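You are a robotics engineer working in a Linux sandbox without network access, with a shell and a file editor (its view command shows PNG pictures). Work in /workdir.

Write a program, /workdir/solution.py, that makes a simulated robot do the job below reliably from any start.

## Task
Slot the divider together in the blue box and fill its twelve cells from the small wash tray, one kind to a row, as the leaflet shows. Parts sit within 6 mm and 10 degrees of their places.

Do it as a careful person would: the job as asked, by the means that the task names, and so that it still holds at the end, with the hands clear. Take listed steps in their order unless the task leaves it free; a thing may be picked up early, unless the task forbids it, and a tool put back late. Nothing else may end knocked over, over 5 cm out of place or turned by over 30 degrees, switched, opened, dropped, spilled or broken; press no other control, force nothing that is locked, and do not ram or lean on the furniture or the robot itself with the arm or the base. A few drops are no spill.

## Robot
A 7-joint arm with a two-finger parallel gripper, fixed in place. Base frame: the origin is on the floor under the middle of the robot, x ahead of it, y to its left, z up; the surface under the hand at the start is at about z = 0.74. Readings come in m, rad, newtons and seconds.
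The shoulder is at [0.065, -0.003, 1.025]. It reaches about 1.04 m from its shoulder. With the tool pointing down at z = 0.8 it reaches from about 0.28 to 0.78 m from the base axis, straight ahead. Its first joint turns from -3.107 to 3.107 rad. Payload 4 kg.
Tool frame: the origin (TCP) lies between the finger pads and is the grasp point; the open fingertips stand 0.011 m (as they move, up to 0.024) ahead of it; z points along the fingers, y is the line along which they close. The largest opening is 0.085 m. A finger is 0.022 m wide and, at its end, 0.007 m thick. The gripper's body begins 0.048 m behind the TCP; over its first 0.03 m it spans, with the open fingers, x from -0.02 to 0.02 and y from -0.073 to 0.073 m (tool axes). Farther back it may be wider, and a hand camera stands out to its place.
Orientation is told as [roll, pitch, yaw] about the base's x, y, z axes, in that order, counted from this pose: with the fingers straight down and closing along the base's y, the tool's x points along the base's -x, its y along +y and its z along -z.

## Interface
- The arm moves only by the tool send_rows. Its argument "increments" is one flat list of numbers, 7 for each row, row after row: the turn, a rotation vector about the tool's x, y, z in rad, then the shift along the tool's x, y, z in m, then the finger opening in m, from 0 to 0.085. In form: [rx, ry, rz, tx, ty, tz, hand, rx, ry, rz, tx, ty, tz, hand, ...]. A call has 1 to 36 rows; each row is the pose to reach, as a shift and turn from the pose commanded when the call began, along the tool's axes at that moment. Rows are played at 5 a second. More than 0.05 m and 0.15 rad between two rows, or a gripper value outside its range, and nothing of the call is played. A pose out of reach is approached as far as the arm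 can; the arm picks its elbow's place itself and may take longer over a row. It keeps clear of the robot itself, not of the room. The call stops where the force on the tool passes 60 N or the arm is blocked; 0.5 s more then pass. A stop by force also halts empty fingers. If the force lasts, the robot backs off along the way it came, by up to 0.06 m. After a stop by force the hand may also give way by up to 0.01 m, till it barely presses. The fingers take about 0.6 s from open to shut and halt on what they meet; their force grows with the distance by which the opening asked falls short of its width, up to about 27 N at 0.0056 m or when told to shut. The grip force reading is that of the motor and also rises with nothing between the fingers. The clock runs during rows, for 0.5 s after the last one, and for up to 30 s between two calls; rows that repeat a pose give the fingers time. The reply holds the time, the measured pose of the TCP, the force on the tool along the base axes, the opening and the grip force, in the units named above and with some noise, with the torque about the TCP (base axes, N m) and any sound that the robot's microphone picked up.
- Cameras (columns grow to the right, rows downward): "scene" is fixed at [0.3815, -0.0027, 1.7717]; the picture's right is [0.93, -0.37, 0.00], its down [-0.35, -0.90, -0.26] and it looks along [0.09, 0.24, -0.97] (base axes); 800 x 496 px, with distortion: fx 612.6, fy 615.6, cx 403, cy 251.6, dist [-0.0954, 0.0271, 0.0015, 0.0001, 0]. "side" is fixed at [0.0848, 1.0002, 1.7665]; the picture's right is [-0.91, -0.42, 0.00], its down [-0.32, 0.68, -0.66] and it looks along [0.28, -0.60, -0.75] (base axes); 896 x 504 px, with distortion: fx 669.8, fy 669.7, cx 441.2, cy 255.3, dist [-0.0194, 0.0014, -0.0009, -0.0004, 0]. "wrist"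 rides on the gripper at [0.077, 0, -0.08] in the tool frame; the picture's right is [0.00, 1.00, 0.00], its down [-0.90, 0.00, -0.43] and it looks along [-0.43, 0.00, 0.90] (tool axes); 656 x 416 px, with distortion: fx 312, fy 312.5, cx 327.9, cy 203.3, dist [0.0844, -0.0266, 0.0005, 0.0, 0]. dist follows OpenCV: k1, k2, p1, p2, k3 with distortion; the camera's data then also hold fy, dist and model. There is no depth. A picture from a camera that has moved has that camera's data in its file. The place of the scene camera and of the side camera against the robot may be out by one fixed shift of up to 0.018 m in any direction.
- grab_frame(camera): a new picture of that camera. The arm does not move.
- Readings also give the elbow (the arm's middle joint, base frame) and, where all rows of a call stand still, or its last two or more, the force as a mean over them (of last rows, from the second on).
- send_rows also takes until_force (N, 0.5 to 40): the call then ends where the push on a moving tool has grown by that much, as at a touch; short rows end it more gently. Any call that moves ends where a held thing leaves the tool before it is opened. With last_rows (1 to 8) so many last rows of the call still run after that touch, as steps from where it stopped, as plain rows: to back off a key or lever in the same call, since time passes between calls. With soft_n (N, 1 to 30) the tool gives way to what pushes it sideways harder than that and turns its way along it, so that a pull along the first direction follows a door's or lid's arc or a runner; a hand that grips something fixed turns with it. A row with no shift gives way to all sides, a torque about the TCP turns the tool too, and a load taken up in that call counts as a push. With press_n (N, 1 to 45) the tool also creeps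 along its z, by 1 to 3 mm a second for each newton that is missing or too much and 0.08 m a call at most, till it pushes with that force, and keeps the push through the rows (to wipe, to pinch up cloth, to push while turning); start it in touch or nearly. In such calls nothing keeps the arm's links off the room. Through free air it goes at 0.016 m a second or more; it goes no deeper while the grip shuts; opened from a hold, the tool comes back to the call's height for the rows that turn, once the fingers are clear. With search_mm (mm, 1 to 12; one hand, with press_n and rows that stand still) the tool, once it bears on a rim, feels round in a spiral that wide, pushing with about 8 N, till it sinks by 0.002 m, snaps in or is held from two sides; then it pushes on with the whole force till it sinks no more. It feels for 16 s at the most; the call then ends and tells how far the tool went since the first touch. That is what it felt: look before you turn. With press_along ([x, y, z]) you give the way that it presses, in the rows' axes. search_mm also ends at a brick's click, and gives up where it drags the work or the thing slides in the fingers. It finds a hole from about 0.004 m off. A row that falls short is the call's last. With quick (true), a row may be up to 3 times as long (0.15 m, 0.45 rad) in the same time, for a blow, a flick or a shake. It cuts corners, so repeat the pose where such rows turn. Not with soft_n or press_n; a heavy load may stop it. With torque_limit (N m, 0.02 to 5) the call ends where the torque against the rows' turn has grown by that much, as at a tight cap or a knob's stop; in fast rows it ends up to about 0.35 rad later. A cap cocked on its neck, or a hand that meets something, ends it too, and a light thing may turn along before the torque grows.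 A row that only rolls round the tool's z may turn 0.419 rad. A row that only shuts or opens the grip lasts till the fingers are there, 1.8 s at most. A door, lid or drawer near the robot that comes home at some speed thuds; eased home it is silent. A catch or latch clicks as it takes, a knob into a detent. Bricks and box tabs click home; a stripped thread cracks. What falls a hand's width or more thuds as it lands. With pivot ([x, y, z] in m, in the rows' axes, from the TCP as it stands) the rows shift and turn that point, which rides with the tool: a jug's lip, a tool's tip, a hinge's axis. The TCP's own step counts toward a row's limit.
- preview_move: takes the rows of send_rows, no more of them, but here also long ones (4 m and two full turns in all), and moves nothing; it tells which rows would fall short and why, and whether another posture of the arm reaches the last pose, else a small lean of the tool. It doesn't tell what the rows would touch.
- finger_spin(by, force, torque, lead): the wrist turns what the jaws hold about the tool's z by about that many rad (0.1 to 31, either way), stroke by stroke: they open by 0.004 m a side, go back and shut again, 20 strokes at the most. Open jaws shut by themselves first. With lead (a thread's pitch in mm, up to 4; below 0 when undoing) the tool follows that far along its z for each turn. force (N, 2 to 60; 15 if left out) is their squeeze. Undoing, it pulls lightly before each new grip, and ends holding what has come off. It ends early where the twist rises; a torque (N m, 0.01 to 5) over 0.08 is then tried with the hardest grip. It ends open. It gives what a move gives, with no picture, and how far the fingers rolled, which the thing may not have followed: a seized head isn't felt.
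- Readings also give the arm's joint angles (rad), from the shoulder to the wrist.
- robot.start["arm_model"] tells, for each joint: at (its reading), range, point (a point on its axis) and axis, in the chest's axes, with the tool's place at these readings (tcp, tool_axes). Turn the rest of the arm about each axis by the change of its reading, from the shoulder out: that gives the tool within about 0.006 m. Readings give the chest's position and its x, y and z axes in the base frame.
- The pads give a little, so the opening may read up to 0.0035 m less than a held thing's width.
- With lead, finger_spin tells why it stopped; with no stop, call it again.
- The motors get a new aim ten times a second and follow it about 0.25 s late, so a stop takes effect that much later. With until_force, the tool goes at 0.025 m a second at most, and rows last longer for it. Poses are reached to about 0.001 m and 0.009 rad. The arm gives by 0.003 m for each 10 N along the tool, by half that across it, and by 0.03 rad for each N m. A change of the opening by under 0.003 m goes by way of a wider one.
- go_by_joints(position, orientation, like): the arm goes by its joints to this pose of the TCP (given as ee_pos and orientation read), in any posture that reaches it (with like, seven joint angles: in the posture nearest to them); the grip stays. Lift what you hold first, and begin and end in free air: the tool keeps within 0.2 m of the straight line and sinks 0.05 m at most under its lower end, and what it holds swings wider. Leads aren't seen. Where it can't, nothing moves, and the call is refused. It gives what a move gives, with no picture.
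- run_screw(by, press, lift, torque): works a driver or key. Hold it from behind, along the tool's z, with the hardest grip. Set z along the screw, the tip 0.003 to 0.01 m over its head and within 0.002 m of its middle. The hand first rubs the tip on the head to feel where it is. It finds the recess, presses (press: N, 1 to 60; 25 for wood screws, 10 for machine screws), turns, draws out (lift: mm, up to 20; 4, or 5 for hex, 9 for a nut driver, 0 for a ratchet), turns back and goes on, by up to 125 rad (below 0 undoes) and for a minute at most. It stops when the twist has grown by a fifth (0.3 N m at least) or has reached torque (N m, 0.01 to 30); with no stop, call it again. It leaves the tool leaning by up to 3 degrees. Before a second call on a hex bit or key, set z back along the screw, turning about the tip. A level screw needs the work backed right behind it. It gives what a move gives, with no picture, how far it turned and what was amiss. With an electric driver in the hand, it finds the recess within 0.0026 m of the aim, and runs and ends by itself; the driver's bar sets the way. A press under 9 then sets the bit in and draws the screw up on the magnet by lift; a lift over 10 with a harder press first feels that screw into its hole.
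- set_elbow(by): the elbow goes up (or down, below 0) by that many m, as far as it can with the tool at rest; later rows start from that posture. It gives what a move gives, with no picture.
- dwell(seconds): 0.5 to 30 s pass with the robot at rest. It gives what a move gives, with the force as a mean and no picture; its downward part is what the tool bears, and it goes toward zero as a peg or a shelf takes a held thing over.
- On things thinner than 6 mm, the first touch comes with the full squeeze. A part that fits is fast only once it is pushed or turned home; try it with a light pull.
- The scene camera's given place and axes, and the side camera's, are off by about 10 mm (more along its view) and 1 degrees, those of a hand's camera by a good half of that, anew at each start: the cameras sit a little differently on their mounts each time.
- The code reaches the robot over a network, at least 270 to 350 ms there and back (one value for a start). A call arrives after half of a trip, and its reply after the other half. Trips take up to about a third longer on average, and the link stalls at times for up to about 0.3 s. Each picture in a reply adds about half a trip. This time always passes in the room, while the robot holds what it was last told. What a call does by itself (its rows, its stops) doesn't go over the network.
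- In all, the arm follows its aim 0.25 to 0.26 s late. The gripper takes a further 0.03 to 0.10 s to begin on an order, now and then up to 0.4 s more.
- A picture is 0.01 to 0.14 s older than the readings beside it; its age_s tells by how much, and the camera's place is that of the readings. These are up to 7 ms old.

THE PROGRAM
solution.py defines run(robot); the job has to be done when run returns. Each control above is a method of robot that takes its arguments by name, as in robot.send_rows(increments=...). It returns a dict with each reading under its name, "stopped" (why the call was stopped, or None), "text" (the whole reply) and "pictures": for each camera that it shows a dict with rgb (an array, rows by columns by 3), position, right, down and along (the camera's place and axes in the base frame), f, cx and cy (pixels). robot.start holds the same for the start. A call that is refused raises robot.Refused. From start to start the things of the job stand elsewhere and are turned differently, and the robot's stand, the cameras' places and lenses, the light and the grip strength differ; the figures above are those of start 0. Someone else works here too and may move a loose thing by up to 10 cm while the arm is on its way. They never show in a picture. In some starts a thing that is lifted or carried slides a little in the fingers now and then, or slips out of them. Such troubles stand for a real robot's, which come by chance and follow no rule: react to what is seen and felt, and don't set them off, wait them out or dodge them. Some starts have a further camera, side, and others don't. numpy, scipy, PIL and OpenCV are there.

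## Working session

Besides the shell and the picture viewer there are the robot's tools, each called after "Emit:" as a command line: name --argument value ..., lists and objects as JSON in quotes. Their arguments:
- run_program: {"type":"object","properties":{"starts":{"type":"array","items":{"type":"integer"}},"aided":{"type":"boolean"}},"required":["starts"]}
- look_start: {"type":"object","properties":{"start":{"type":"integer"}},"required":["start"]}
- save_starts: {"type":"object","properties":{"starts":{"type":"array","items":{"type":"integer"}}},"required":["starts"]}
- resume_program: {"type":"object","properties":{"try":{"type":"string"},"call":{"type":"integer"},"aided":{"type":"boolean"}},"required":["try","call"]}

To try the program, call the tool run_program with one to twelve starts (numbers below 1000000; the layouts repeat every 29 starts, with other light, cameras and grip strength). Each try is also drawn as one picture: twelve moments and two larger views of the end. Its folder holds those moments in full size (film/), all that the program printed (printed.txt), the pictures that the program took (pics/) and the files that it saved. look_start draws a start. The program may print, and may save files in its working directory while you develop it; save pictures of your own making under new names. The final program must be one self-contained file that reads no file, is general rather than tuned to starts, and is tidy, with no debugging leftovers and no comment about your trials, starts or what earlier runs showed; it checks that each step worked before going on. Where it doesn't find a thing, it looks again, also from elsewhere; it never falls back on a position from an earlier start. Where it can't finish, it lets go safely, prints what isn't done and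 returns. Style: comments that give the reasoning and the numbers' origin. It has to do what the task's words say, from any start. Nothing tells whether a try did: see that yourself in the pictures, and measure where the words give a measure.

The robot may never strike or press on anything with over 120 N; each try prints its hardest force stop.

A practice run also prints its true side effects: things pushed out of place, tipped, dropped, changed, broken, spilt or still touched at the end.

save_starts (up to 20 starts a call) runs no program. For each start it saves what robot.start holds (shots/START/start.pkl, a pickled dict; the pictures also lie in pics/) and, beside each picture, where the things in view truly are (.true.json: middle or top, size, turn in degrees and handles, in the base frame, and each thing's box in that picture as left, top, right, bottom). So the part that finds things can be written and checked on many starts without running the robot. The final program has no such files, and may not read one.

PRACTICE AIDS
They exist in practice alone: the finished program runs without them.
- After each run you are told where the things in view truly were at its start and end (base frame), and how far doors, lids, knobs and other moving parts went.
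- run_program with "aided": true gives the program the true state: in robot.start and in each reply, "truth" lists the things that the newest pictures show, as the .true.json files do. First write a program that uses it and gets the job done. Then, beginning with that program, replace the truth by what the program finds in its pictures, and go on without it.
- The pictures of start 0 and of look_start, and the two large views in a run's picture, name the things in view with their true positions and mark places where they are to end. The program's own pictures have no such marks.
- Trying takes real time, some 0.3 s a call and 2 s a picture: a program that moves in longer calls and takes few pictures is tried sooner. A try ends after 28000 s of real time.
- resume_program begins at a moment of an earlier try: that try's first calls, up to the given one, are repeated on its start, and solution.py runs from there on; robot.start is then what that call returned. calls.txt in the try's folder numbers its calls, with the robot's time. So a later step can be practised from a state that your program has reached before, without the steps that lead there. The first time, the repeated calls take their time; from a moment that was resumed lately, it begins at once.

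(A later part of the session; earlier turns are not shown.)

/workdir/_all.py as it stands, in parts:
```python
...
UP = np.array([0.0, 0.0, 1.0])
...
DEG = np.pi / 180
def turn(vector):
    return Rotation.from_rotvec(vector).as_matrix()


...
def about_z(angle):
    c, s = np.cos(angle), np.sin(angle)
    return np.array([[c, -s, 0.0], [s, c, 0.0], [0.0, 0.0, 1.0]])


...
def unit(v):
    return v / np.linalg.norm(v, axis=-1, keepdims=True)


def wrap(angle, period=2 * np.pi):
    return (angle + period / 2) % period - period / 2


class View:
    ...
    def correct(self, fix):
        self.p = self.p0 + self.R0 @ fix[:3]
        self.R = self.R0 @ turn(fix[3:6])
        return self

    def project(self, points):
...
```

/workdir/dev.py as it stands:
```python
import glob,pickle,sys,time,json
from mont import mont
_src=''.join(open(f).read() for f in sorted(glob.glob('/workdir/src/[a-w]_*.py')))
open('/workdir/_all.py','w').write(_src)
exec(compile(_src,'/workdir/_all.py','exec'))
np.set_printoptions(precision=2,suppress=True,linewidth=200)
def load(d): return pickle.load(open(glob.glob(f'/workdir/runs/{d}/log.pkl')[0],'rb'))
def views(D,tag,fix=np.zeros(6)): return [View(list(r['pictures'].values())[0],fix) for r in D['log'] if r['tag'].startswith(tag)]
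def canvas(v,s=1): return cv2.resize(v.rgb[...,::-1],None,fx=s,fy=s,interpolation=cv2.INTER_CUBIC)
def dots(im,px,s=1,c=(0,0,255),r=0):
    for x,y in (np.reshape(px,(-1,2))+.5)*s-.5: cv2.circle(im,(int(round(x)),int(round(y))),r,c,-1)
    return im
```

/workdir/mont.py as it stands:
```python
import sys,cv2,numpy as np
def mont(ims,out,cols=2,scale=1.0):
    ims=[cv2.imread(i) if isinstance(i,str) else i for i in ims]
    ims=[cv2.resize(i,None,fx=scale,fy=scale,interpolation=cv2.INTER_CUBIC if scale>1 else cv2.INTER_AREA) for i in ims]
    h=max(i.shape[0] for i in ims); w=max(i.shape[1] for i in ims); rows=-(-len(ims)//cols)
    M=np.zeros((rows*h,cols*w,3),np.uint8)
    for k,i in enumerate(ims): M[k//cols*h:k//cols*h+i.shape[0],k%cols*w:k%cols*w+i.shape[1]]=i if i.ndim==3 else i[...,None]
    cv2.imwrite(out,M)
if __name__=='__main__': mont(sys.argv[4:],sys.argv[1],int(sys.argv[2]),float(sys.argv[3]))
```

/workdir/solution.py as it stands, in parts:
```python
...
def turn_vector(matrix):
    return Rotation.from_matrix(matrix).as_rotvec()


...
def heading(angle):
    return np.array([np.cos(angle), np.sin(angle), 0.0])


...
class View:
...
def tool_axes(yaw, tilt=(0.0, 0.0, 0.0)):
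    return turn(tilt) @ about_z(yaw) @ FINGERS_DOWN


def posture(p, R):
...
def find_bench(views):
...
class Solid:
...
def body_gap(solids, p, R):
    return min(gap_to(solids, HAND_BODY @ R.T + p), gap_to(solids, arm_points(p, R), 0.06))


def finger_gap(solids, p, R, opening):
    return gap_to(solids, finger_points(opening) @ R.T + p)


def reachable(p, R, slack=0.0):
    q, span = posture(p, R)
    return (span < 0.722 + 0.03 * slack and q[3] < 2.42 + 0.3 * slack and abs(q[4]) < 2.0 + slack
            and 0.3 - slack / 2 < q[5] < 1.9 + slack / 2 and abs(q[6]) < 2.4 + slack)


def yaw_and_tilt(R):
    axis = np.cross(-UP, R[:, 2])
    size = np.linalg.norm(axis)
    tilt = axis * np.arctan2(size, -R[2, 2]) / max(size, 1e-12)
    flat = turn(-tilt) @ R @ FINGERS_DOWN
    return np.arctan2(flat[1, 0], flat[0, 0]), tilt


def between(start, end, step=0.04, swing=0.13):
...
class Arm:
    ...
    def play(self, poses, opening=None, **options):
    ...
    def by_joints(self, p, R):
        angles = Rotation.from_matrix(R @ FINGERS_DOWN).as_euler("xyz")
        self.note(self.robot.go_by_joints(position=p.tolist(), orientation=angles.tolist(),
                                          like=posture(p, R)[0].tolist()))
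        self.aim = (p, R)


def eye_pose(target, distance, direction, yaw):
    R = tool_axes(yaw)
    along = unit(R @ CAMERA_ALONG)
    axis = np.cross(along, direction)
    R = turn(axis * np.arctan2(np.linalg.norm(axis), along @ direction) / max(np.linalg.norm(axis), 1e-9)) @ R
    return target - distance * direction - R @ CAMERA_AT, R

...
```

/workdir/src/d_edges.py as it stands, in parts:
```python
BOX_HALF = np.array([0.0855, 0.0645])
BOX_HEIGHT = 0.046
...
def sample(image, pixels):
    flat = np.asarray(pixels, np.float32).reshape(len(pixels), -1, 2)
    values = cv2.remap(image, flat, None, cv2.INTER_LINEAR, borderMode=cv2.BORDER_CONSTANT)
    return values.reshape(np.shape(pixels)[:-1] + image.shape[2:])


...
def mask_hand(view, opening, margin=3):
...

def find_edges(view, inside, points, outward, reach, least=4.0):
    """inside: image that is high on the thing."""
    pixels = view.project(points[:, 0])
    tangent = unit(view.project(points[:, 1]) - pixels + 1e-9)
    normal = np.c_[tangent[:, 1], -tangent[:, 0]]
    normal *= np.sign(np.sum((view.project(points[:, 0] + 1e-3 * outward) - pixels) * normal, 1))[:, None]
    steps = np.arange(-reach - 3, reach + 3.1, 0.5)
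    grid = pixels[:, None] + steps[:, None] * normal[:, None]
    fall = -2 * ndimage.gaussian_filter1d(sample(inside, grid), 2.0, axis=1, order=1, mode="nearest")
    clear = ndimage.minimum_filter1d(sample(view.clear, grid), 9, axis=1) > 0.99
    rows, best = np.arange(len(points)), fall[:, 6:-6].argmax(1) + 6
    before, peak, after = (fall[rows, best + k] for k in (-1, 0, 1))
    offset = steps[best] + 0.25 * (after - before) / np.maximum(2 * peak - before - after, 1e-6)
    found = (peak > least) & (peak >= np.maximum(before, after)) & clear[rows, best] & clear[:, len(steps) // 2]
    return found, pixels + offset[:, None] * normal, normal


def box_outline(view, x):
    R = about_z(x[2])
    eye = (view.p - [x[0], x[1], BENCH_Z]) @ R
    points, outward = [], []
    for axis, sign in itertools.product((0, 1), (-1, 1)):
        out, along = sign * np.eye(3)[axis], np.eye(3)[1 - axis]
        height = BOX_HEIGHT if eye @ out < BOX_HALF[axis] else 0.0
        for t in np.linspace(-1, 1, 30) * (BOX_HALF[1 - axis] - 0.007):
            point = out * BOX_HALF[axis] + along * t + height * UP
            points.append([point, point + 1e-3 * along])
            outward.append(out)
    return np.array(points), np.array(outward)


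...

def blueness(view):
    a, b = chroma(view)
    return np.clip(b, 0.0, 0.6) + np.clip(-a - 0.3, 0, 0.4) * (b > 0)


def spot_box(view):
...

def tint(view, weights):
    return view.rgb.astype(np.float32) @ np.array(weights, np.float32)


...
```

```bash
cd /workdir; python3 - <<'E'
s=open('src/d_edges.py').read()
a=s.index('def find_edges'); b=s.index('    steps = np.arange(-reach - 3')
s=s[:a]+'def find_edges(view, inside, pixels, normal, reach, least=4.0):\n'+s[b:]
s=s.replace('return found, pixels + offset[:, None] * normal, normal','return found, pixels + offset[:, None] * normal')
a=s.index('def box_outline'); b=s.index('def blueness')
s=s[:a]+s[b:]
s=s[:s.index('def tint')]
open('src/d_edges.py','w').write(s)
E
cat > src/e_things.py <<'E'
TINTS = {"blue": (-0.5, -0.5, 1.0), "brass": (0.8, 0.2, -1.0), "red": (1.0, -1.0, 0.0),
         "green": (-1.0, 1.0, 0.0), "white": (1.0, -0.5, 0.0)}


def tint(view, colour):
    return view.rgb.astype(np.float32) @ np.array(TINTS[colour], np.float32)


def prism(radius, low, high, sides=24):
    angles = (np.arange(sides) + 0.5) * 2 * np.pi / sides
    return np.array([[radius * np.cos(a), radius * np.sin(a), z] for z in (low, high) for a in angles])


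def block(half_x, half_y, low, high):
    return np.array(list(itertools.product((-half_x, half_x), (-half_y, half_y), (low, high))))


HEX_RADIUS = 0.0173
PROFILES = {
    "hose tail": [(0.0125, 0.0, 0.012, "brass"), (HEX_RADIUS, 0.012, 0.022, "brass"), (0.008, 0.022, 0.060, "brass")],
    "red nipple": [(0.0125, 0.0, 0.012, "brass"), (HEX_RADIUS, 0.012, 0.022, "brass"), (0.0105, 0.022, 0.04, "brass"), (0.012, 0.04, 0.058, "red")],
    "green coupling": [(0.0125, 0.0, 0.012, "brass"), (HEX_RADIUS, 0.012, 0.022, "brass"), (0.0105, 0.022, 0.049, "brass"), (0.010, 0.052, 0.056, "green")]}
STRIP_HALF = {"long strip": 0.0815, "short strip": 0.0605}
STRIP_HEIGHT, STRIP_THICK = 0.038, 0.003
SHAPES = {kind: [(prism(r, low, high, 6 if r == HEX_RADIUS else 24), colour) for r, low, high, colour in profile]
          for kind, profile in PROFILES.items()}
SHAPES.update({kind: [(np.vstack([block(half, STRIP_THICK / 2, 0.002, STRIP_HEIGHT - 0.002),
                                  block(half - 0.002, STRIP_THICK / 2, 0, STRIP_HEIGHT)]), "brass")]
               for kind, half in STRIP_HALF.items()})
SHAPES["box"] = [(block(*BOX_HALF, 0.002, BOX_HEIGHT), "blue")]


class Thing:
    def __init__(self, kind, p, R):
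        self.kind, self.p, self.R = kind, np.array(p, float), R

    def at(self, local):
        return np.asarray(local) @ self.R.T + self.p

    def local(self, points):
        return (points - self.p) @ self.R

    def moved(self, x):
        middle = self.at([0, 0, 0.025])
        return Thing(self.kind, middle + x[:3] + turn(x[3:6]) @ (self.p - middle), turn(x[3:6]) @ self.R)

    @property
    def yaw(self):
        return np.arctan2(self.R[1, 0], self.R[0, 0])

    @property
    def lean(self):
        return np.arccos(np.clip(self.R[2, 2], -1, 1))


def hull_sides(pixels):
    order = cv2.convexHull(pixels.astype(np.float32), returnPoints=False)[:, 0]
    side = np.roll(pixels[order], -1, axis=0) - pixels[order]
    return order, np.linalg.norm(side, axis=1), unit(np.c_[side[:, 1], -side[:, 0]] + 1e-12)


def outline(view, thing, spacing=2.5):
    pieces = []
    for corners, colour in SHAPES[thing.kind]:
        pixels = view.project(thing.at(corners))
        order, length, normal = hull_sides(pixels)
        depth = np.linalg.norm(thing.at(corners.mean(0)) - view.p)
        pieces.append((corners[order], pixels[order], length, normal, colour, depth))
    for piece in pieces:
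        corners, _, length, normal, colour, depth = piece
        run = np.r_[0, np.cumsum(length)]
        where = np.interp(np.arange(0, run[-1], max(spacing, run[-1] / 300)), run, np.arange(len(run)))
        side, share = where.astype(int), (where % 1)[:, None]
        points = corners[side] * (1 - share) + np.roll(corners, -1, axis=0)[side] * share
        pixels = view.project(thing.at(points))
        free = np.ones(len(points), bool)
        for other in pieces:
            if other is not piece and (colour == "brass" or other[5] < depth):
                free &= np.einsum("nkc,kc->nk", pixels[:, None] - other[1], other[3]).max(1) > 1.5
        if free.any():
            yield points[free], pixels[free], normal[side][free], colour


def match_outline(view, thing, reach):
    matches = []
    for points, pixels, normal, colour in outline(view, thing):
        found, edge = find_edges(view, tint(view, colour), pixels, normal, reach)
        if thing.kind == "box" and reach < 8:
            found &= points[:, 2] > BOX_HEIGHT - 1e-4
        matches.append(np.c_[points, edge, normal][found])
    return np.vstack(matches) if matches else np.zeros((0, 7))


def misses(view, thing, match):
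    return np.sum((view.project(thing.at(match[:, :3])) - match[:, 3:5]) * match[:, 5:], 1)


def refine(thing, views, freedom, reaches=(8, 4, 3)):
    """freedom: rows of one-sigma moves"""
    x = np.zeros(len(freedom))
    for reach in reaches:
        matches = [match_outline(view, thing.moved(x @ freedom), reach) for view in views]
        scale = reach / 6

        def residuals(x):
            trial = thing.moved(x @ freedom)
            miss = np.concatenate([misses(v, trial, m) for v, m in zip(views, matches)])
            return np.r_[scale * np.sign(miss) * np.sqrt(np.log1p((miss / scale) ** 2)), 0.5 * x]
        x = least_squares(residuals, x, ftol=1e-4, max_nfev=15).x
    return thing.moved(x @ freedom)


def agreement(thing, views):
    good = sum(np.sum(abs(misses(v, thing, match_outline(v, thing, 3))) < 1.2) for v in views)
    seen = sum(np.sum(sample(v.clear, pixels) > 0.99) for v in views for _, pixels, _, _ in outline(v, thing))
    return good / max(seen, 20)


def freedom(shift, rise, yaw, lean=0.0):
    spread = np.array([shift, shift, rise, lean, lean, yaw])
    return np.diag(spread)[spread > 0]


def calibrate(box, views):
    x = np.zeros(9)
    free = freedom(0.01, 0, 0.01)
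    for reach in (20, 10, 4, 3):
        matches = [match_outline(v.correct(x[3:] * 0.01), box.moved(x[:3] @ free), reach) for v in views]

        def residuals(x):
            trial = box.moved(x[:3] @ free)
            return np.concatenate([misses(v.correct(x[3:] * 0.01), trial, m) for v, m in zip(views, matches)])
        x = least_squares(residuals, x, loss="cauchy", f_scale=reach / 8, ftol=1e-5).x
    return box.moved(x[:3] @ free), x[3:] * 0.01
E
cat >> dev.py <<'E'
NAMES={'blue divider box':'box','long divider strip':'long strip','short divider strip':'short strip','brass hose tail':'hose tail','red capped nipple':'red nipple','green collared coupling':'green coupling'}
def from_truth(t): return Thing(NAMES[t['name']],[*t['centre'][:2],t['foot_top_z'][0]],about_z(t['yaw']*DEG))
def crop(v,things,s=3,half=60,centre=None,label=''):
    im=canvas(v,s)
    for t in things:
        for _,px,_,_ in outline(v,t): dots(im,px,s,(255,0,255),1 if s>2 else 0)
    if half:
        c=(v.project(things[0].at([0,0,.028]) if centre is None else centre)*s).astype(int)
        im=cv2.getRectSubPix(im,(int(2*half*s),)*2,(float(c[0]),float(c[1])))
    cv2.putText(im,label,(3,14),0,.45,(0,0,255),1); return im
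E
cat > t8.py <<'E'
from dev import *
OBS=[]
for s in (3,8,25):
    D=load(f'004_start{s}'); V=views(D,'survey')[:4]+views(D,'box')
    for v in V: mask_hand(v,.085,12)
    x=spot_box(V[-1]); t0=time.time(); box,fix=calibrate(Thing('box',[*x[:2],.74],about_z(x[2])),V); print(box.p*1e3,fix*1e3,time.time()-t0)
    V=views(D,'fit',fix)+views(D,'box',fix)+views(D,'strip',fix)
    for v in V: mask_hand(v,.085)
    for t in D['T']:
        th=from_truth(t)
        if t['tilt'] or th.kind=='box': continue
        vs=[v for v in V if sample(v.clear,v.project(th.at([[0,0,0],[0,0,.06]]))).min()>.9 and np.linalg.norm(v.p-th.p)<.27]
        if len(vs)<2: continue
        f=refine(th,vs,freedom(.005,0 if th.kind in PROFILES else .003,.1))
        print(th.kind,len(vs),(f.p-th.p)*1e3,round(wrap(f.yaw-th.yaw)/DEG,1),round(agreement(f,vs),2),end=' | ')
        if th.kind in PROFILES: OBS.append((f,vs))
pickle.dump([(f.kind,f.p,f.R,[v.__dict__ for v in vs]) for f,vs in OBS],open('obs.pkl','wb'))
print()
ims=[]
for kind,prof in PROFILES.items():
    for k,(r,lo,hi,col) in enumerate(prof):
        A=[];b=[]
        for f,vs in OBS:
            if f.kind!=kind: continue
            for v in vs:
                m=match_outline(v,f,4); rad=np.hypot(m[:,0],m[:,1])
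                m=m[(m[:,2]>lo-1e-6)&(m[:,2]<hi+1e-6)&(rad<r+1e-5)&(rad>r*(.86 if r==HEX_RADIUS else .98))]
                if not len(m): continue
                e=misses(v,f,m); t=(m[:,2]-lo)/(hi-lo); cols=[]
                for d in (m[:,:3]*[1,1,0]/r,np.outer(1-t,UP),np.outer(t,UP)):
                    m2=m.copy(); m2[:,:3]+=d*1e-3; cols.append(misses(v,f,m2)-e)
                A.append(np.array(cols).T); b.append(-e)
        A=np.vstack(A);b=np.concatenate(b)
        x=least_squares(lambda x:np.r_[A@x-b,.5*x],np.zeros(3),loss='soft_l1',f_scale=.4).x
        print(kind,k,len(b),np.array([r,lo,hi])*1e3+x)
    c=sorted([(np.linalg.norm(v.p-f.p)-np.linalg.norm((v.p-f.p)[:2]),id(v),v,f) for f,vs in OBS if f.kind==kind for v in vs],key=lambda c:c[0])
    ims+=[crop(v,[f],2.5,65) for _,_,v,f in c[:10:2]]
mont(ims,'v/a.png',5)
E
python3 t8.py
```

```text
Traceback (most recent call last):
  File "/workdir/t8.py", line 6, in <module>
    x=spot_box(V[-1]); t0=time.time(); box,fix=calibrate(Thing('box',[*x[:2],.74],about_z(x[2])),V); print(box.p*1e3,fix*1e3,time.time()-t0)
                                               ~~~~~~~~~^^^^^^^^^^^^^^^^^^^^^^^^^^^^^^^^^^^^^^^^^^^
  File "/workdir/_all.py", line 461, in calibrate
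    matches = [match_outline(v.correct(x[3:] * 0.01), box.moved(x[:3] @ free), reach) for v in views]
               ~~~~~~~~~~~~~^^^^^^^^^^^^^^^^^^^^^^^^^^^^^^^^^^^^^^^^^^^^^^^^^^^^^^^^^
  File "/workdir/_all.py", line 420, in match_outline
    found, edge = find_edges(view, tint(view, colour), pixels, normal, reach)
                  ~~~~~~~~~~^^^^^^^^^^^^^^^^^^^^^^^^^^^^^^^^^^^^^^^^^^^^^^^^^
  File "/workdir/_all.py", line 309, in find_edges
    rows, best = np.arange(len(points)), fall[:, 6:-6].argmax(1) + 6
                               ^^^^^^
NameError: name 'points' is not defined. Did you mean: 'print'?
```

View /workdir/v/a.png

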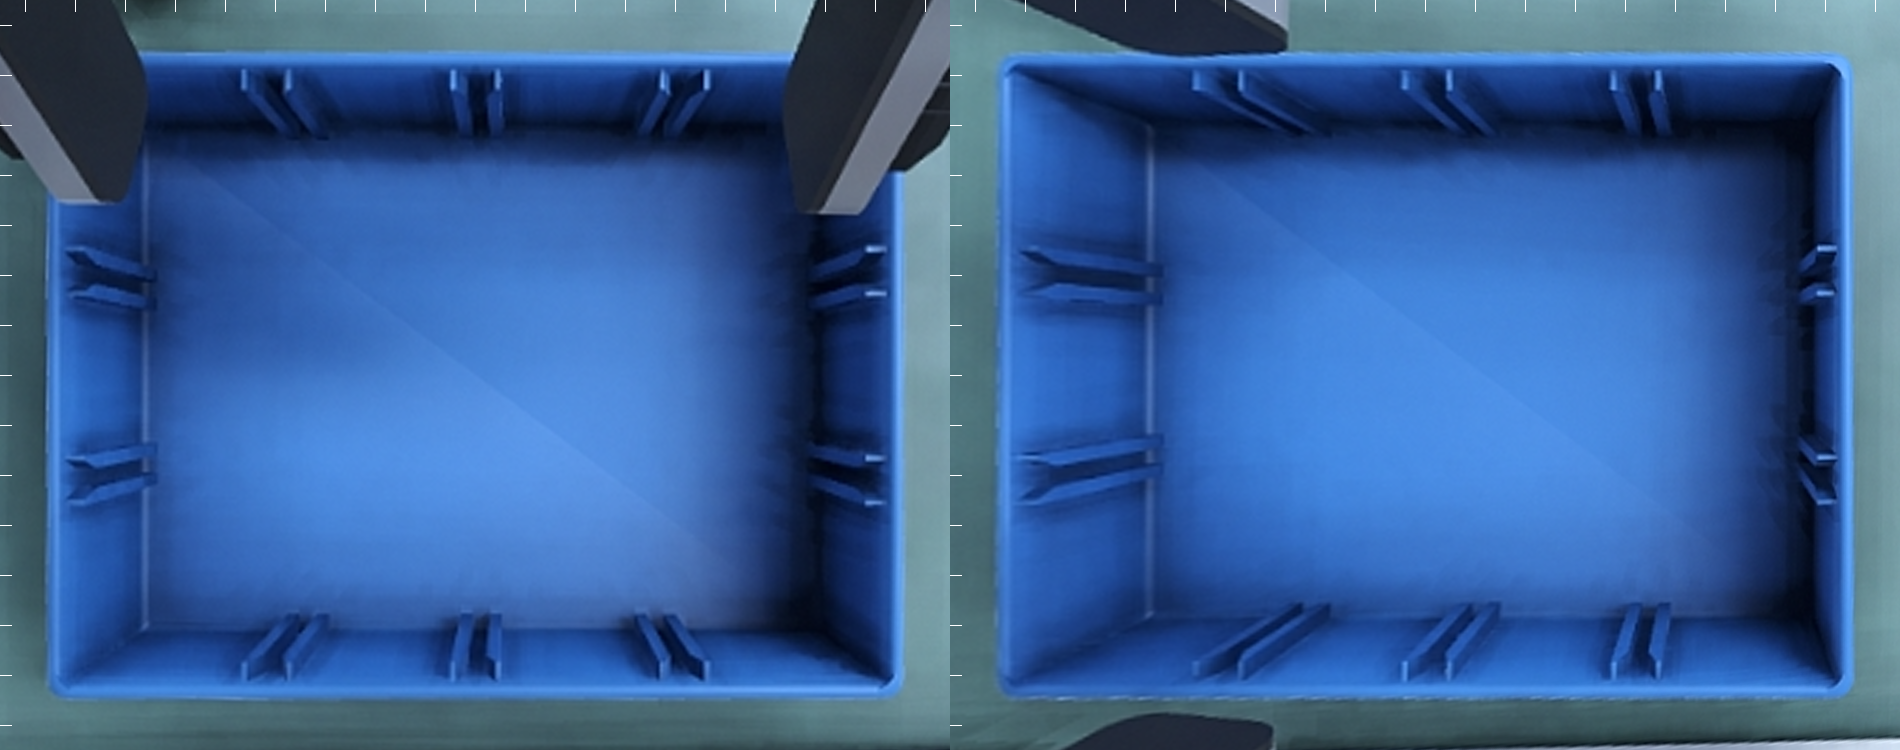

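```bash
cd /workdir; sed -i 's/np.arange(len(points)), fall/np.arange(len(pixels)), fall/' src/d_edges.py; python3 t8.py
```

```text
[538.58 432.99 740.  ] [-6.84  0.45 -3.85  3.69  5.47 -1.28] 0.15575599670410156
long strip 2 [-0.15  0.48  0.94] -0.4 0.91 | long strip 3 [-0.42  0.32  1.59] -0.4 0.84 | short strip 3 [-0.62  0.31  1.49] -0.4 0.85 | short strip 3 [-0.73  0.23  1.29] -0.5 0.84 | short strip 4 [-0.76  0.35  1.27] -0.3 0.89 | hose tail 2 [-0.19  0.68  0.  ] -0.1 0.84 | hose tail 2 [-0.84  0.25  0.  ] 1.1 0.7 | hose tail 2 [-1.22  0.17  0.  ] -0.3 0.71 | red nipple 2 [0.37 0.42 0.  ] 0.3 0.59 | red nipple 3 [0.16 0.91 0.  ] 0.5 0.6 | green coupling 2 [-0.86  0.29  0.  ] -1.8 0.63 | green coupling 2 [-0.14 -0.08  0.  ] 0.6 0.47 | [555.51 372.73 740.  ] [  2.45   1.7  -13.42  -5.39  -0.97  -9.8 ] 0.17297840118408203
long strip 2 [ 0.23 -0.37  1.15] -0.2 0.87 | long strip 3 [-0.46 -0.18  1.18] -0.2 0.84 | short strip 3 [-0.07  0.08  1.26] -0.2 0.81 | short strip 3 [-0.52  0.18  1.26] -0.3 0.85 | short strip 2 [0.15 0.15 1.26] -0.3 0.81 | hose tail 2 [ 0.07 -0.55  0.  ] -0.7 0.7 | hose tail 3 [-1.03 -0.15  0.  ] -1.2 0.7 | hose tail 2 [-0.16 -0.1   0.  ] 0.3 0.75 | red nipple 2 [-0.08  0.39  0.  ] -1.1 0.51 | red nipple 2 [0.17 0.46 0.  ] -0.4 0.56 | green coupling 3 [ 0.28 -0.48  0.  ] -0.9 0.64 | [404.05 426.77 740.  ] [ 4.77 -0.69  2.98  0.57 -1.96 -8.9 ] 0.17502880096435547
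long strip 3 [-0.28 -0.44  1.07] 0.4 0.88 | long strip 3 [-0.55  0.22  1.22] 0.4 0.84 | short strip 3 [ 0.23 -0.09  1.28] 0.4 0.84 | short strip 3 [0.02 0.49 1.28] 0.3 0.8 | short strip 3 [-0.48 -0.11  0.41] 0.4 0.76 | hose tail 3 [-0.32  0.37  0.  ] -1.4 0.64 | hose tail 2 [-0.18 -0.34  0.  ] 0.5 0.78 | hose tail 2 [-0.82  0.65  0.  ] -0.3 0.71 | red nipple 2 [-0.17  0.3   0.  ] -2.2 0.53 | red nipple 3 [0.28 0.06 0.  ] -8.5 0.51 | red nipple 3 [ 0.09 -0.13  0.  ] 1.1 0.54 | green coupling 2 [-1.15 -0.77  0.  ] 1.3 0.68 | 
hose tail 0 153 [12.05  1.52 12.  ]
hose tail 1 853 [17.32 13.17 23.56]
hose tail 2 547 [ 7.95 22.01 59.47]
red nipple 0 135 [11.62  1.57 12.  ]
red nipple 1 573 [17.15 13.86 24.24]Traceback (most recent call last):
  File "/workdir/t8.py", line 33, in <module>
    A=np.vstack(A);b=np.concatenate(b)
    return _nx.concatenate(arrs, 0, dtype=dtype, casting=casting)
           ~~~~~~~~~~~~~~~^^^^^^^^^^^^^^^^^^^^^^^^^^^^^^^^^^^^^^^
ValueError: need at least one array to concatenate
```

View /workdir/v/a.png

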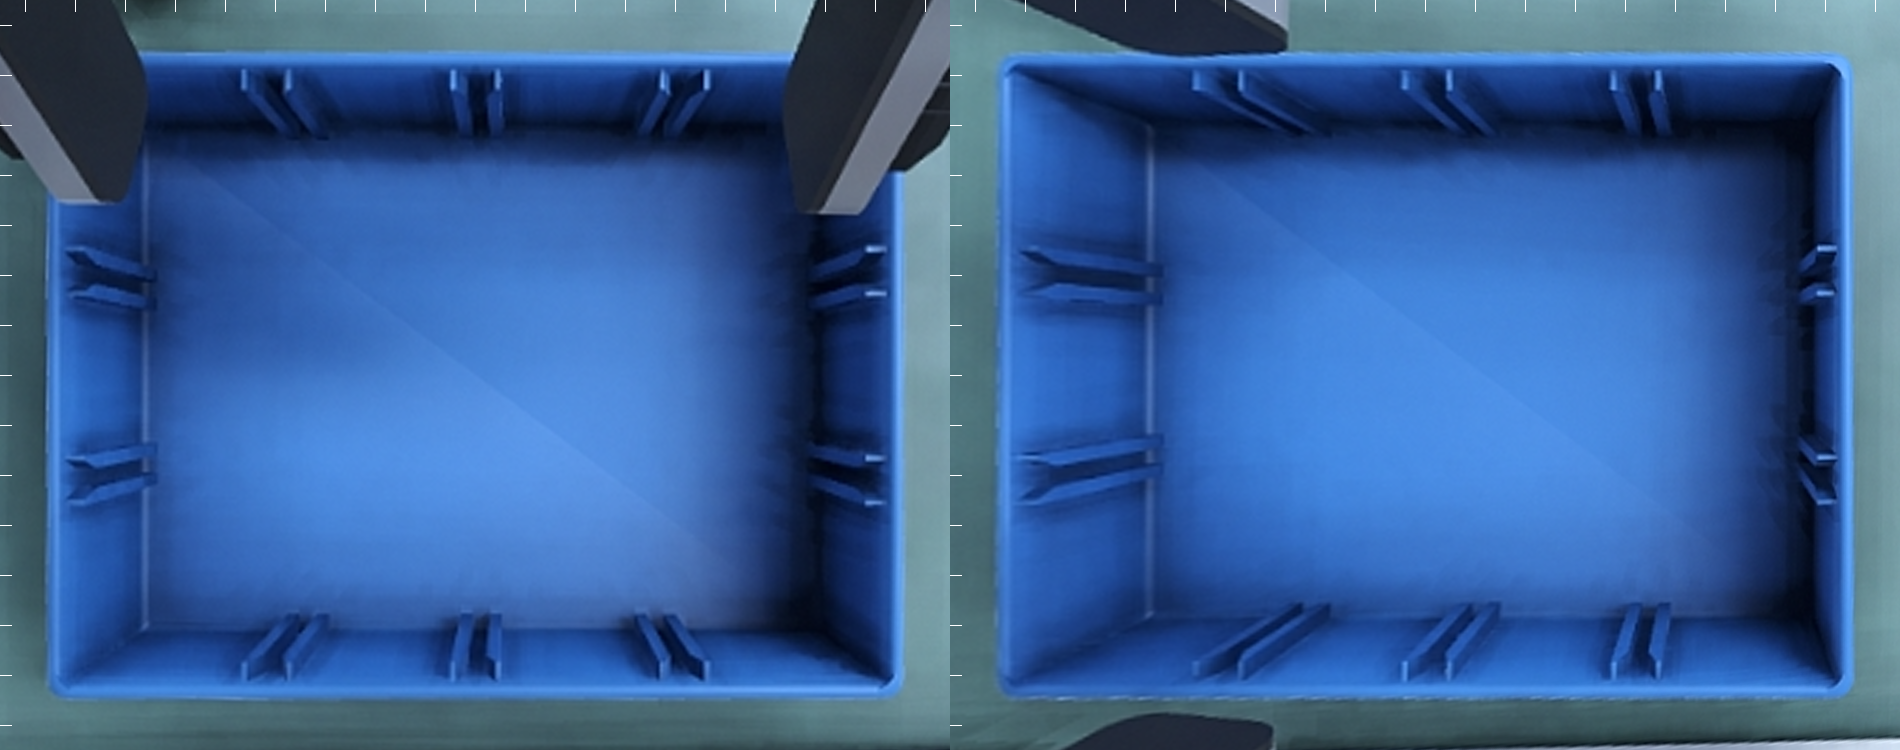

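```bash
cd /workdir; sed -i 's/(0.0125, 0.0, 0.012/(0.012, 0.0, 0.014/g; s/0.012, 0.022, "brass"/0.014, 0.024, "brass"/g; s/, 0.022, 0.0/, 0.024, 0.0/g' src/e_things.py; sed -i 's/        A=np.vstack(A)/        if not A: continue\n        A=np.vstack(A)/; s/^        print(th.kind,len(vs).*$//' t8.py; python3 t8.py
```

```text
[538.58 432.99 740.  ] [-6.84  0.45 -3.85  3.69  5.47 -1.28] 0.16681694984436035
[555.51 372.73 740.  ] [  2.45   1.7  -13.42  -5.39  -0.97  -9.8 ] 0.1912214756011963
[404.05 426.77 740.  ] [ 4.77 -0.69  2.98  0.57 -1.96 -8.9 ] 0.17750787734985352

hose tail 0 167 [11.89  1.83 14.  ]
hose tail 1 873 [17.27 13.78 24.21]
hose tail 2 520 [ 7.94 24.01 59.76]
red nipple 0 142 [11.61  1.57 14.  ]
red nipple 1 606 [17.18 14.76 24.51]
red nipple 3 1232 [11.57 39.41 57.57]
green coupling 0 72 [12.08  1.46 14.  ]
green coupling 1 330 [17.36 12.78 23.24]
green coupling 2 31 [10.47 24.   49.28]
green coupling 3 460 [10.8  53.34 55.56]
```

View /workdir/v/a.png

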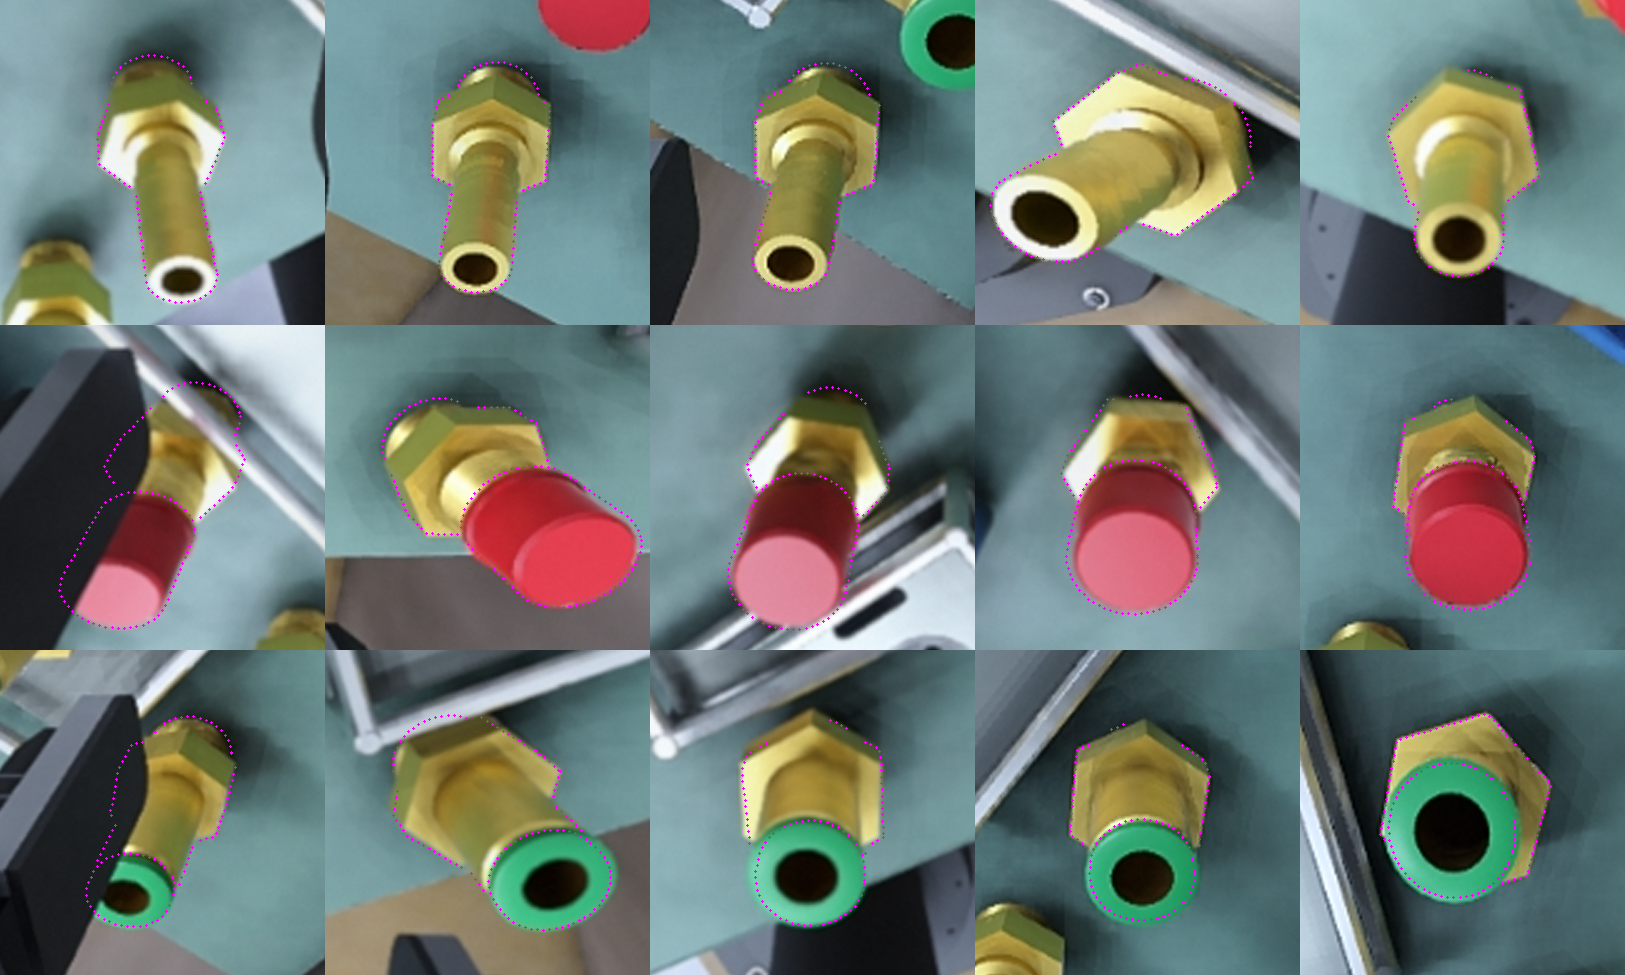

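```bash
cd /workdir; sed -i 's/(0.012, 0.0, 0.014/(0.012, 0.001, 0.014/g; s/(0.0105, 0.024, 0.04, "brass"), (0.012, 0.04/(0.0095, 0.024, 0.04, "brass"), (0.0115, 0.04/; s/(0.010, 0.052, 0.056/(0.011, 0.053, 0.056/' src/e_things.py
cat > src/x_proto.py <<'E'

import pickle
np.set_printoptions(precision=2,suppress=True,linewidth=200)
def run(robot):
    log=[]; out=open('out.txt','w')
    try: work(robot,log,lambda *a:print(*a,file=out,flush=True))
    finally: pickle.dump(dict(log=log,start=robot.start),open('log.pkl','wb'))
def work(robot,log,say):
    NAMES={'blue divider box':'box','long divider strip':'long strip','short divider strip':'short strip','brass hose tail':'hose tail','red capped nipple':'red nipple','green collared coupling':'green coupling'}
    from_truth=lambda t: Thing(NAMES[t['name']],[*t['centre'][:2],t['foot_top_z'][0]],about_z(t['yaw']*DEG))
    arm=Arm(robot); fix=np.zeros(6)
    corner,yaw,_=find_bench([View(robot.start['pictures']['scene'])]); B=about_z(yaw)
    W=lambda x,y,z=0: corner+B@[x,y,z]
    room=[Solid(W(0.5,0,0),B,[.5,3,3]),Solid(W(0,1.05,0),B,[3,.5,3])]
    high=room+[Solid(W(-1,.45,0),B,[.85,.13,.28]),Solid(W(-1,.275,0),B,[1,.275,.065])]
    leaf=room+[Solid(W(-1,.35,0)+B@turn([-.36,0,0])@[0,.05,.15],B@turn([-.36,0,0]),[.82,.05,.15])]
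    def rep(tag):
        r=arm.reply; extra={k:v for k,v in r.items() if k not in robot.start and 'allow' not in k}
        say(tag,'t',r['time_s'],'err',(arm.p-arm.aim[0])*1e3,turn_vector(arm.R@arm.aim[1].T)*1e3,'z',arm.p[2],'F',arm.force,r['moment'],'w',arm.width,r['finger_force'],r['stopped'],extra or '')
    def pic(tag,cam='wrist'):
        r=robot.grab_frame(camera=cam); r['tag']=tag; r['reading']=arm.reply; r['fix']=fix; log.append(r)
        v=View(r['pictures'][cam],fix); mask_hand(v,arm.width); return v
    def truth(k): return log[-1]['truth'][k]
    def inhand(k,tag):
        t=truth(k); say('   ',tag,'in hand',((t['centre']-arm.p)@arm.R*1e3).round(1),'tilt',t['tilt'],'yaw',round(wrap(t['yaw']*DEG-yaw_and_tilt(arm.R)[0])/DEG,1))
    def best(target,dist,solids,want_dir=-UP,want_yaw=None):
        out=heading(np.arctan2(target[1],target[0]-.06)); C=[]
        for lean in (0,10,20,30,40):
            for dy in range(-180,180,15):
                C.append((lean/10+abs(dy)/20,eye_pose(target,dist,unit(want_dir+np.tan(lean*DEG)*out),want_yaw+dy*DEG)))
        for c,(p,R) in sorted(C,key=lambda c:c[0]):
            if reachable(p,R) and body_gap(solids,p,R)>.025 and finger_gap(solids,p,R,.085)>.015: return p,R
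    def go(p,R,tag,g=None,step=.04,hold=1,**kw):
        arm.play(between(arm.aim,(p,R),step)+[(p,R)]*hold,g,**kw); rep(tag)
    def rel(dz,tag,**kw): go(arm.aim[0]+dz*UP,arm.aim[1],tag,**kw)
    def settle(p,R):
        for _ in range(3):
            dp,dr=p-arm.p,turn_vector(R@arm.R.T); say('    settle',dp*1e3,dr*1e3)
            if np.linalg.norm(dp)<4e-4 and np.linalg.norm(dr)<.004: break
            arm.play([(arm.aim[0]+dp,turn(dr)@arm.aim[1])]*2)
    l=(arm.p-corner)@B; p=W(min(l[0],-.25),l[1],max(l[2],.33))
    arm.play(between(arm.aim,(p,arm.R)))
    arm.by_joints(*best(W(-.5,.15),.42,high,want_yaw=yaw-90*DEG)); pic('survey')
    for attempt in range(2):
        V=[]; c=np.array(truth(0)['centre'])
        for wy,dist,lean in [(-160,.22,.3),(-90,.2,0.1),(-20,.3,.4)]:
            y=yaw+wy*DEG; go(*best(c,dist,leaf,unit(-UP+lean*heading(y)),y),'cal'); V.append(pic('box'))
        if np.allclose(c,truth(0)['centre']): break
    box,fix=calibrate(from_truth(truth(0)),V); say('fix',fix*1e3,box.p*1e3,len(log[-1]['truth']))
    if box.R[:,1]@box.p<0: box.R=box.R@about_z(np.pi)
    places=[(0,.021,0),(0,-.021,0),(-.042,0,90),(0,0,90),(.042,0,90)]+[(x,y,0) for y in (.042,0,-.042) for x in (-.063,-.021,.021,.063)]
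    for k in range(1,16):
        t=truth(k); th=from_truth(t); strip=k<6; say('==',k,t)
        if t['tilt']>3: continue
        b=from_truth(truth(0))
        if np.linalg.norm(b.p-box.p)>.003: box=Thing('box',b.p,about_z(box.yaw+wrap(b.yaw-box.yaw,np.pi))); say('BOX MOVED')
        x,y,a=places[k-1]; goal=lambda:(box.at([x,y,.003]),box.yaw+a*DEG)
        h=(.038-.022 if strip else PROFILES[th.kind][-1][2]-.013)+.024
        sym=np.pi if strip else np.pi/3; C=[]
        for gy in (np.arange(2)*np.pi if strip else np.arange(4)*np.pi/2):
            P=(goal()[0]+h*UP,tool_axes(goal()[1]+gy))
            for s in np.arange(0,6.2,sym):
                G=(th.p+h*UP,tool_axes(th.yaw+s+gy))
                if all(reachable(q[0]+.085*UP,q[1]) and body_gap(leaf,*q)>.005 for q in (P,G)):
                    C.append((abs(posture(*P)[0][6])+abs(posture(*G)[0][6])-40*body_gap(leaf,*P),gy,s))
        if not C: say('no plan'); continue
        _,gy,s=min(C)
        go(th.p+(h+.085)*UP,tool_axes(th.yaw+s+gy),'above',.04 if not strip else .024)
        if abs(arm.joints[2])>.5: arm.by_joints(*arm.aim); rep('joints')
        v=pic('above'); t=truth(k)
        if np.linalg.norm(from_truth(t).p-th.p)>.003:
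            say('MOVED',t); th=from_truth(t); go(th.p+(h+.085)*UP,tool_axes(th.yaw+s+gy),'above'); v=pic('above')
        f=refine(th,[v],freedom(.004,0,.1)); say('fit',(f.p-th.p)*1e3,wrap(f.yaw-th.yaw)/DEG,agreement(f,[v])); th=f
        R=tool_axes(th.yaw+s+gy); go(th.p+(h+.03)*UP,R,'near'); settle(th.p+(h+.03)*UP,R); pic('near')
        if truth(k)!=t: say('MOVED late',truth(k))
        rel(-.03,'down',until_force=6,step=.01)
        go(*arm.aim,'shut',0.0); pic('held0'); inhand(k,'shut')
        rel(.085,'lift',step=.02); pic('held1'); inhand(k,'lift')
        gp,gyaw=goal(); go(gp+(h+.085)*UP,tool_axes(gyaw+gy),'carry'); go(gp+(h+.06)*UP,tool_axes(gyaw+gy),'hover')
        v=pic('held2'); inhand(k,'hover')
        b=from_truth(truth(0))
        if np.linalg.norm(b.p-box.p)>.003:
            box=Thing('box',b.p,about_z(box.yaw+wrap(b.yaw-box.yaw,np.pi))); say('BOX MOVED'); gp,gyaw=goal(); go(gp+(h+.06)*UP,tool_axes(gyaw+gy),'hover'); v=pic('held2')
        if np.linalg.norm(truth(k)['centre']-arm.p)>.07: say('LOST',truth(k)); pic('lost','scene'); continue
        b=refine(box,[v],freedom(.004,0,.03)); say('box',(b.p-box.p)*1e3,wrap(b.yaw-box.yaw)/DEG,agreement(b,[v])); box=b
        gp,gyaw=goal(); settle(gp+(h+.06)*UP,tool_axes(gyaw+gy))
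        rel(-.063,'insert',until_force=4,step=.01); say('    depth left',(arm.p-gp-h*UP)@box.R*1e3); pic('in'); inhand(k,'in')
        go(*arm.aim,'open',arm.width+.008); rel(.085,'up',step=.02); pic('done')
        t=truth(k); say('RESULT',k,(t['centre']-gp)@box.R*1e3,round(wrap(t['yaw']*DEG-gyaw,sym)/DEG,1),t['tilt'],t['foot_top_z'],truth(0)['centre'])
E
cat src/[a-w]_*.py src/x_proto.py > solution.py
```

```text
(no output)
```

Emit:
run_program --starts '[0,2]' --aided true

```text
start 0: the program ran to its end; ended at 449 s after 310 calls; force stops 0; side effects: none; picture: runs/005_start0/film.png
truly, at the start (base frame, m): blue divider box middle [0.471, 0.244, 0.763], turned -40.0 degrees; long divider strip middle [0.379, 0.502, 0.771], turned -63.0 degrees; long divider strip middle [0.346, 0.484, 0.771], turned -63.0 degrees; short divider strip middle [0.312, 0.467, 0.771], turned -63.0 degrees; short divider strip middle [0.278, 0.45, 0.771], turned -63.0 degrees; short divider strip middle [0.244, 0.432, 0.771], turned -63.0 degrees; brass hose tail middle [0.609, 0.318, 0.77], turned 135.0 degrees; brass hose tail middle [0.465, 0.061, 0.77], turned -98.0 degrees; brass hose tail middle [0.866, 0.233, 0.77], turned 135.0 degrees; brass hose tail middle [0.512, 0.021, 0.77], turned 107.0 degrees; red capped nipple middle [0.583, -0.057, 0.769], turned 97.0 degrees; red capped nipple middle [0.426, 0.126, 0.769], turned -97.0 degrees; red capped nipple middle [0.299, 0.254, 0.769], turned 78.0 degrees; red capped nipple middle [0.736, 0.137, 0.775], turned 146.0 degrees; green collared coupling middle [0.771, 0.005, 0.768], turned -80.0 degrees; green collared coupling middle [0.547, 0.332, 0.768], turned 98.0 degrees
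truly, at the end (base frame, m): blue divider box middle [0.471, 0.243, 0.763], turned -40.0 degrees; long divider strip middle [0.484, 0.259, 0.765], turned 140.0 degrees; long divider strip middle [0.457, 0.227, 0.765], turned 140.0 degrees; short divider strip middle [0.439, 0.27, 0.765], turned -130.0 degrees; short divider strip middle [0.47, 0.243, 0.765], turned -130.0 degrees; short divider strip middle [0.502, 0.216, 0.765], turned -130.0 degrees; brass hose tail middle [0.451, 0.316, 0.778], turned -154.0 degrees; brass hose tail middle [0.481, 0.287, 0.776], turned -42.0 degrees; brass hose tail middle [0.866, 0.233, 0.77], turned 135.0 degrees; brass hose tail middle [0.545, 0.232, 0.776], turned 140.0 degrees; red capped nipple middle [0.423, 0.282, 0.775], turned 140.0 degrees; red capped nipple middle [0.453, 0.255, 0.775], turned -45.0 degrees; red capped nipple middle [0.487, 0.228, 0.775], turned 79.0 degrees; red capped nipple middle [0.519, 0.204, 0.775], turned -162.0 degrees; green collared coupling middle [0.771, 0.005, 0.768], turned -80.0 degrees; green collared coupling middle [0.428, 0.225, 0.774], turned 141.0 degrees

start 2: the program ran to its end; ended at 424 s after 286 calls; force stops 0; side effects: none; picture: runs/005_start2/film.png
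truly, at the start (base frame, m): blue divider box middle [0.47, 0.443, 0.763], turned -43.0 degrees; long divider strip middle [0.293, 0.636, 0.771], turned -55.0 degrees; long divider strip middle [0.261, 0.615, 0.771], turned -55.0 degrees; short divider strip middle [0.23, 0.593, 0.771], turned -55.0 degrees; short divider strip middle [0.199, 0.571, 0.771], turned -55.0 degrees; short divider strip middle [0.168, 0.549, 0.771], turned -55.0 degrees; brass hose tail middle [0.418, 0.343, 0.77], turned 160.0 degrees; brass hose tail middle [0.52, 0.088, 0.77], turned -82.0 degrees; brass hose tail middle [0.776, 0.278, 0.77], turned -96.0 degrees; brass hose tail middle [0.477, 0.228, 0.776], turned 164.0 degrees; red capped nipple middle [0.362, 0.265, 0.769], turned -20.0 degrees; red capped nipple middle [0.629, 0.304, 0.775], turned 150.0 degrees; red capped nipple middle [0.563, 0.05, 0.769], turned -127.0 degrees; red capped nipple middle [0.634, 0.098, 0.769], turned 113.0 degrees; green collared coupling middle [0.752, 0.412, 0.768], turned -47.0 degrees; green collared coupling middle [0.591, 0.342, 0.774], turned 160.0 degrees
truly, at the end (base frame, m): blue divider box middle [0.469, 0.444, 0.763], turned -43.0 degrees; long divider strip middle [0.483, 0.459, 0.765], turned 137.0 degrees; long divider strip middle [0.455, 0.428, 0.765], turned 137.0 degrees; short divider strip middle [0.438, 0.472, 0.765], turned -133.0 degrees; short divider strip middle [0.469, 0.444, 0.765], turned -132.0 degrees; short divider strip middle [0.499, 0.415, 0.791], turned -132.0 degrees; brass hose tail middle [0.452, 0.517, 0.778], turned -103.0 degrees; brass hose tail middle [0.481, 0.49, 0.776], turned -41.0 degrees; brass hose tail middle [0.776, 0.278, 0.77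], turned -96.0 degrees; brass hose tail middle [0.544, 0.434, 0.776], turned -162.0 degrees; red capped nipple middle [0.419, 0.486, 0.775], turned -41.0 degrees; red capped nipple middle [0.45, 0.459, 0.775], turned -163.0 degrees; red capped nipple middle [0.484, 0.428, 0.775], turned -166.0 degrees; red capped nipple middle [0.634, 0.098, 0.769], turned 113.0 degrees; green collared coupling middle [0.752, 0.412, 0.768], turned -47.0 degrees; green collared coupling middle [0.424, 0.426, 0.774], turned -162.0 degrees
```

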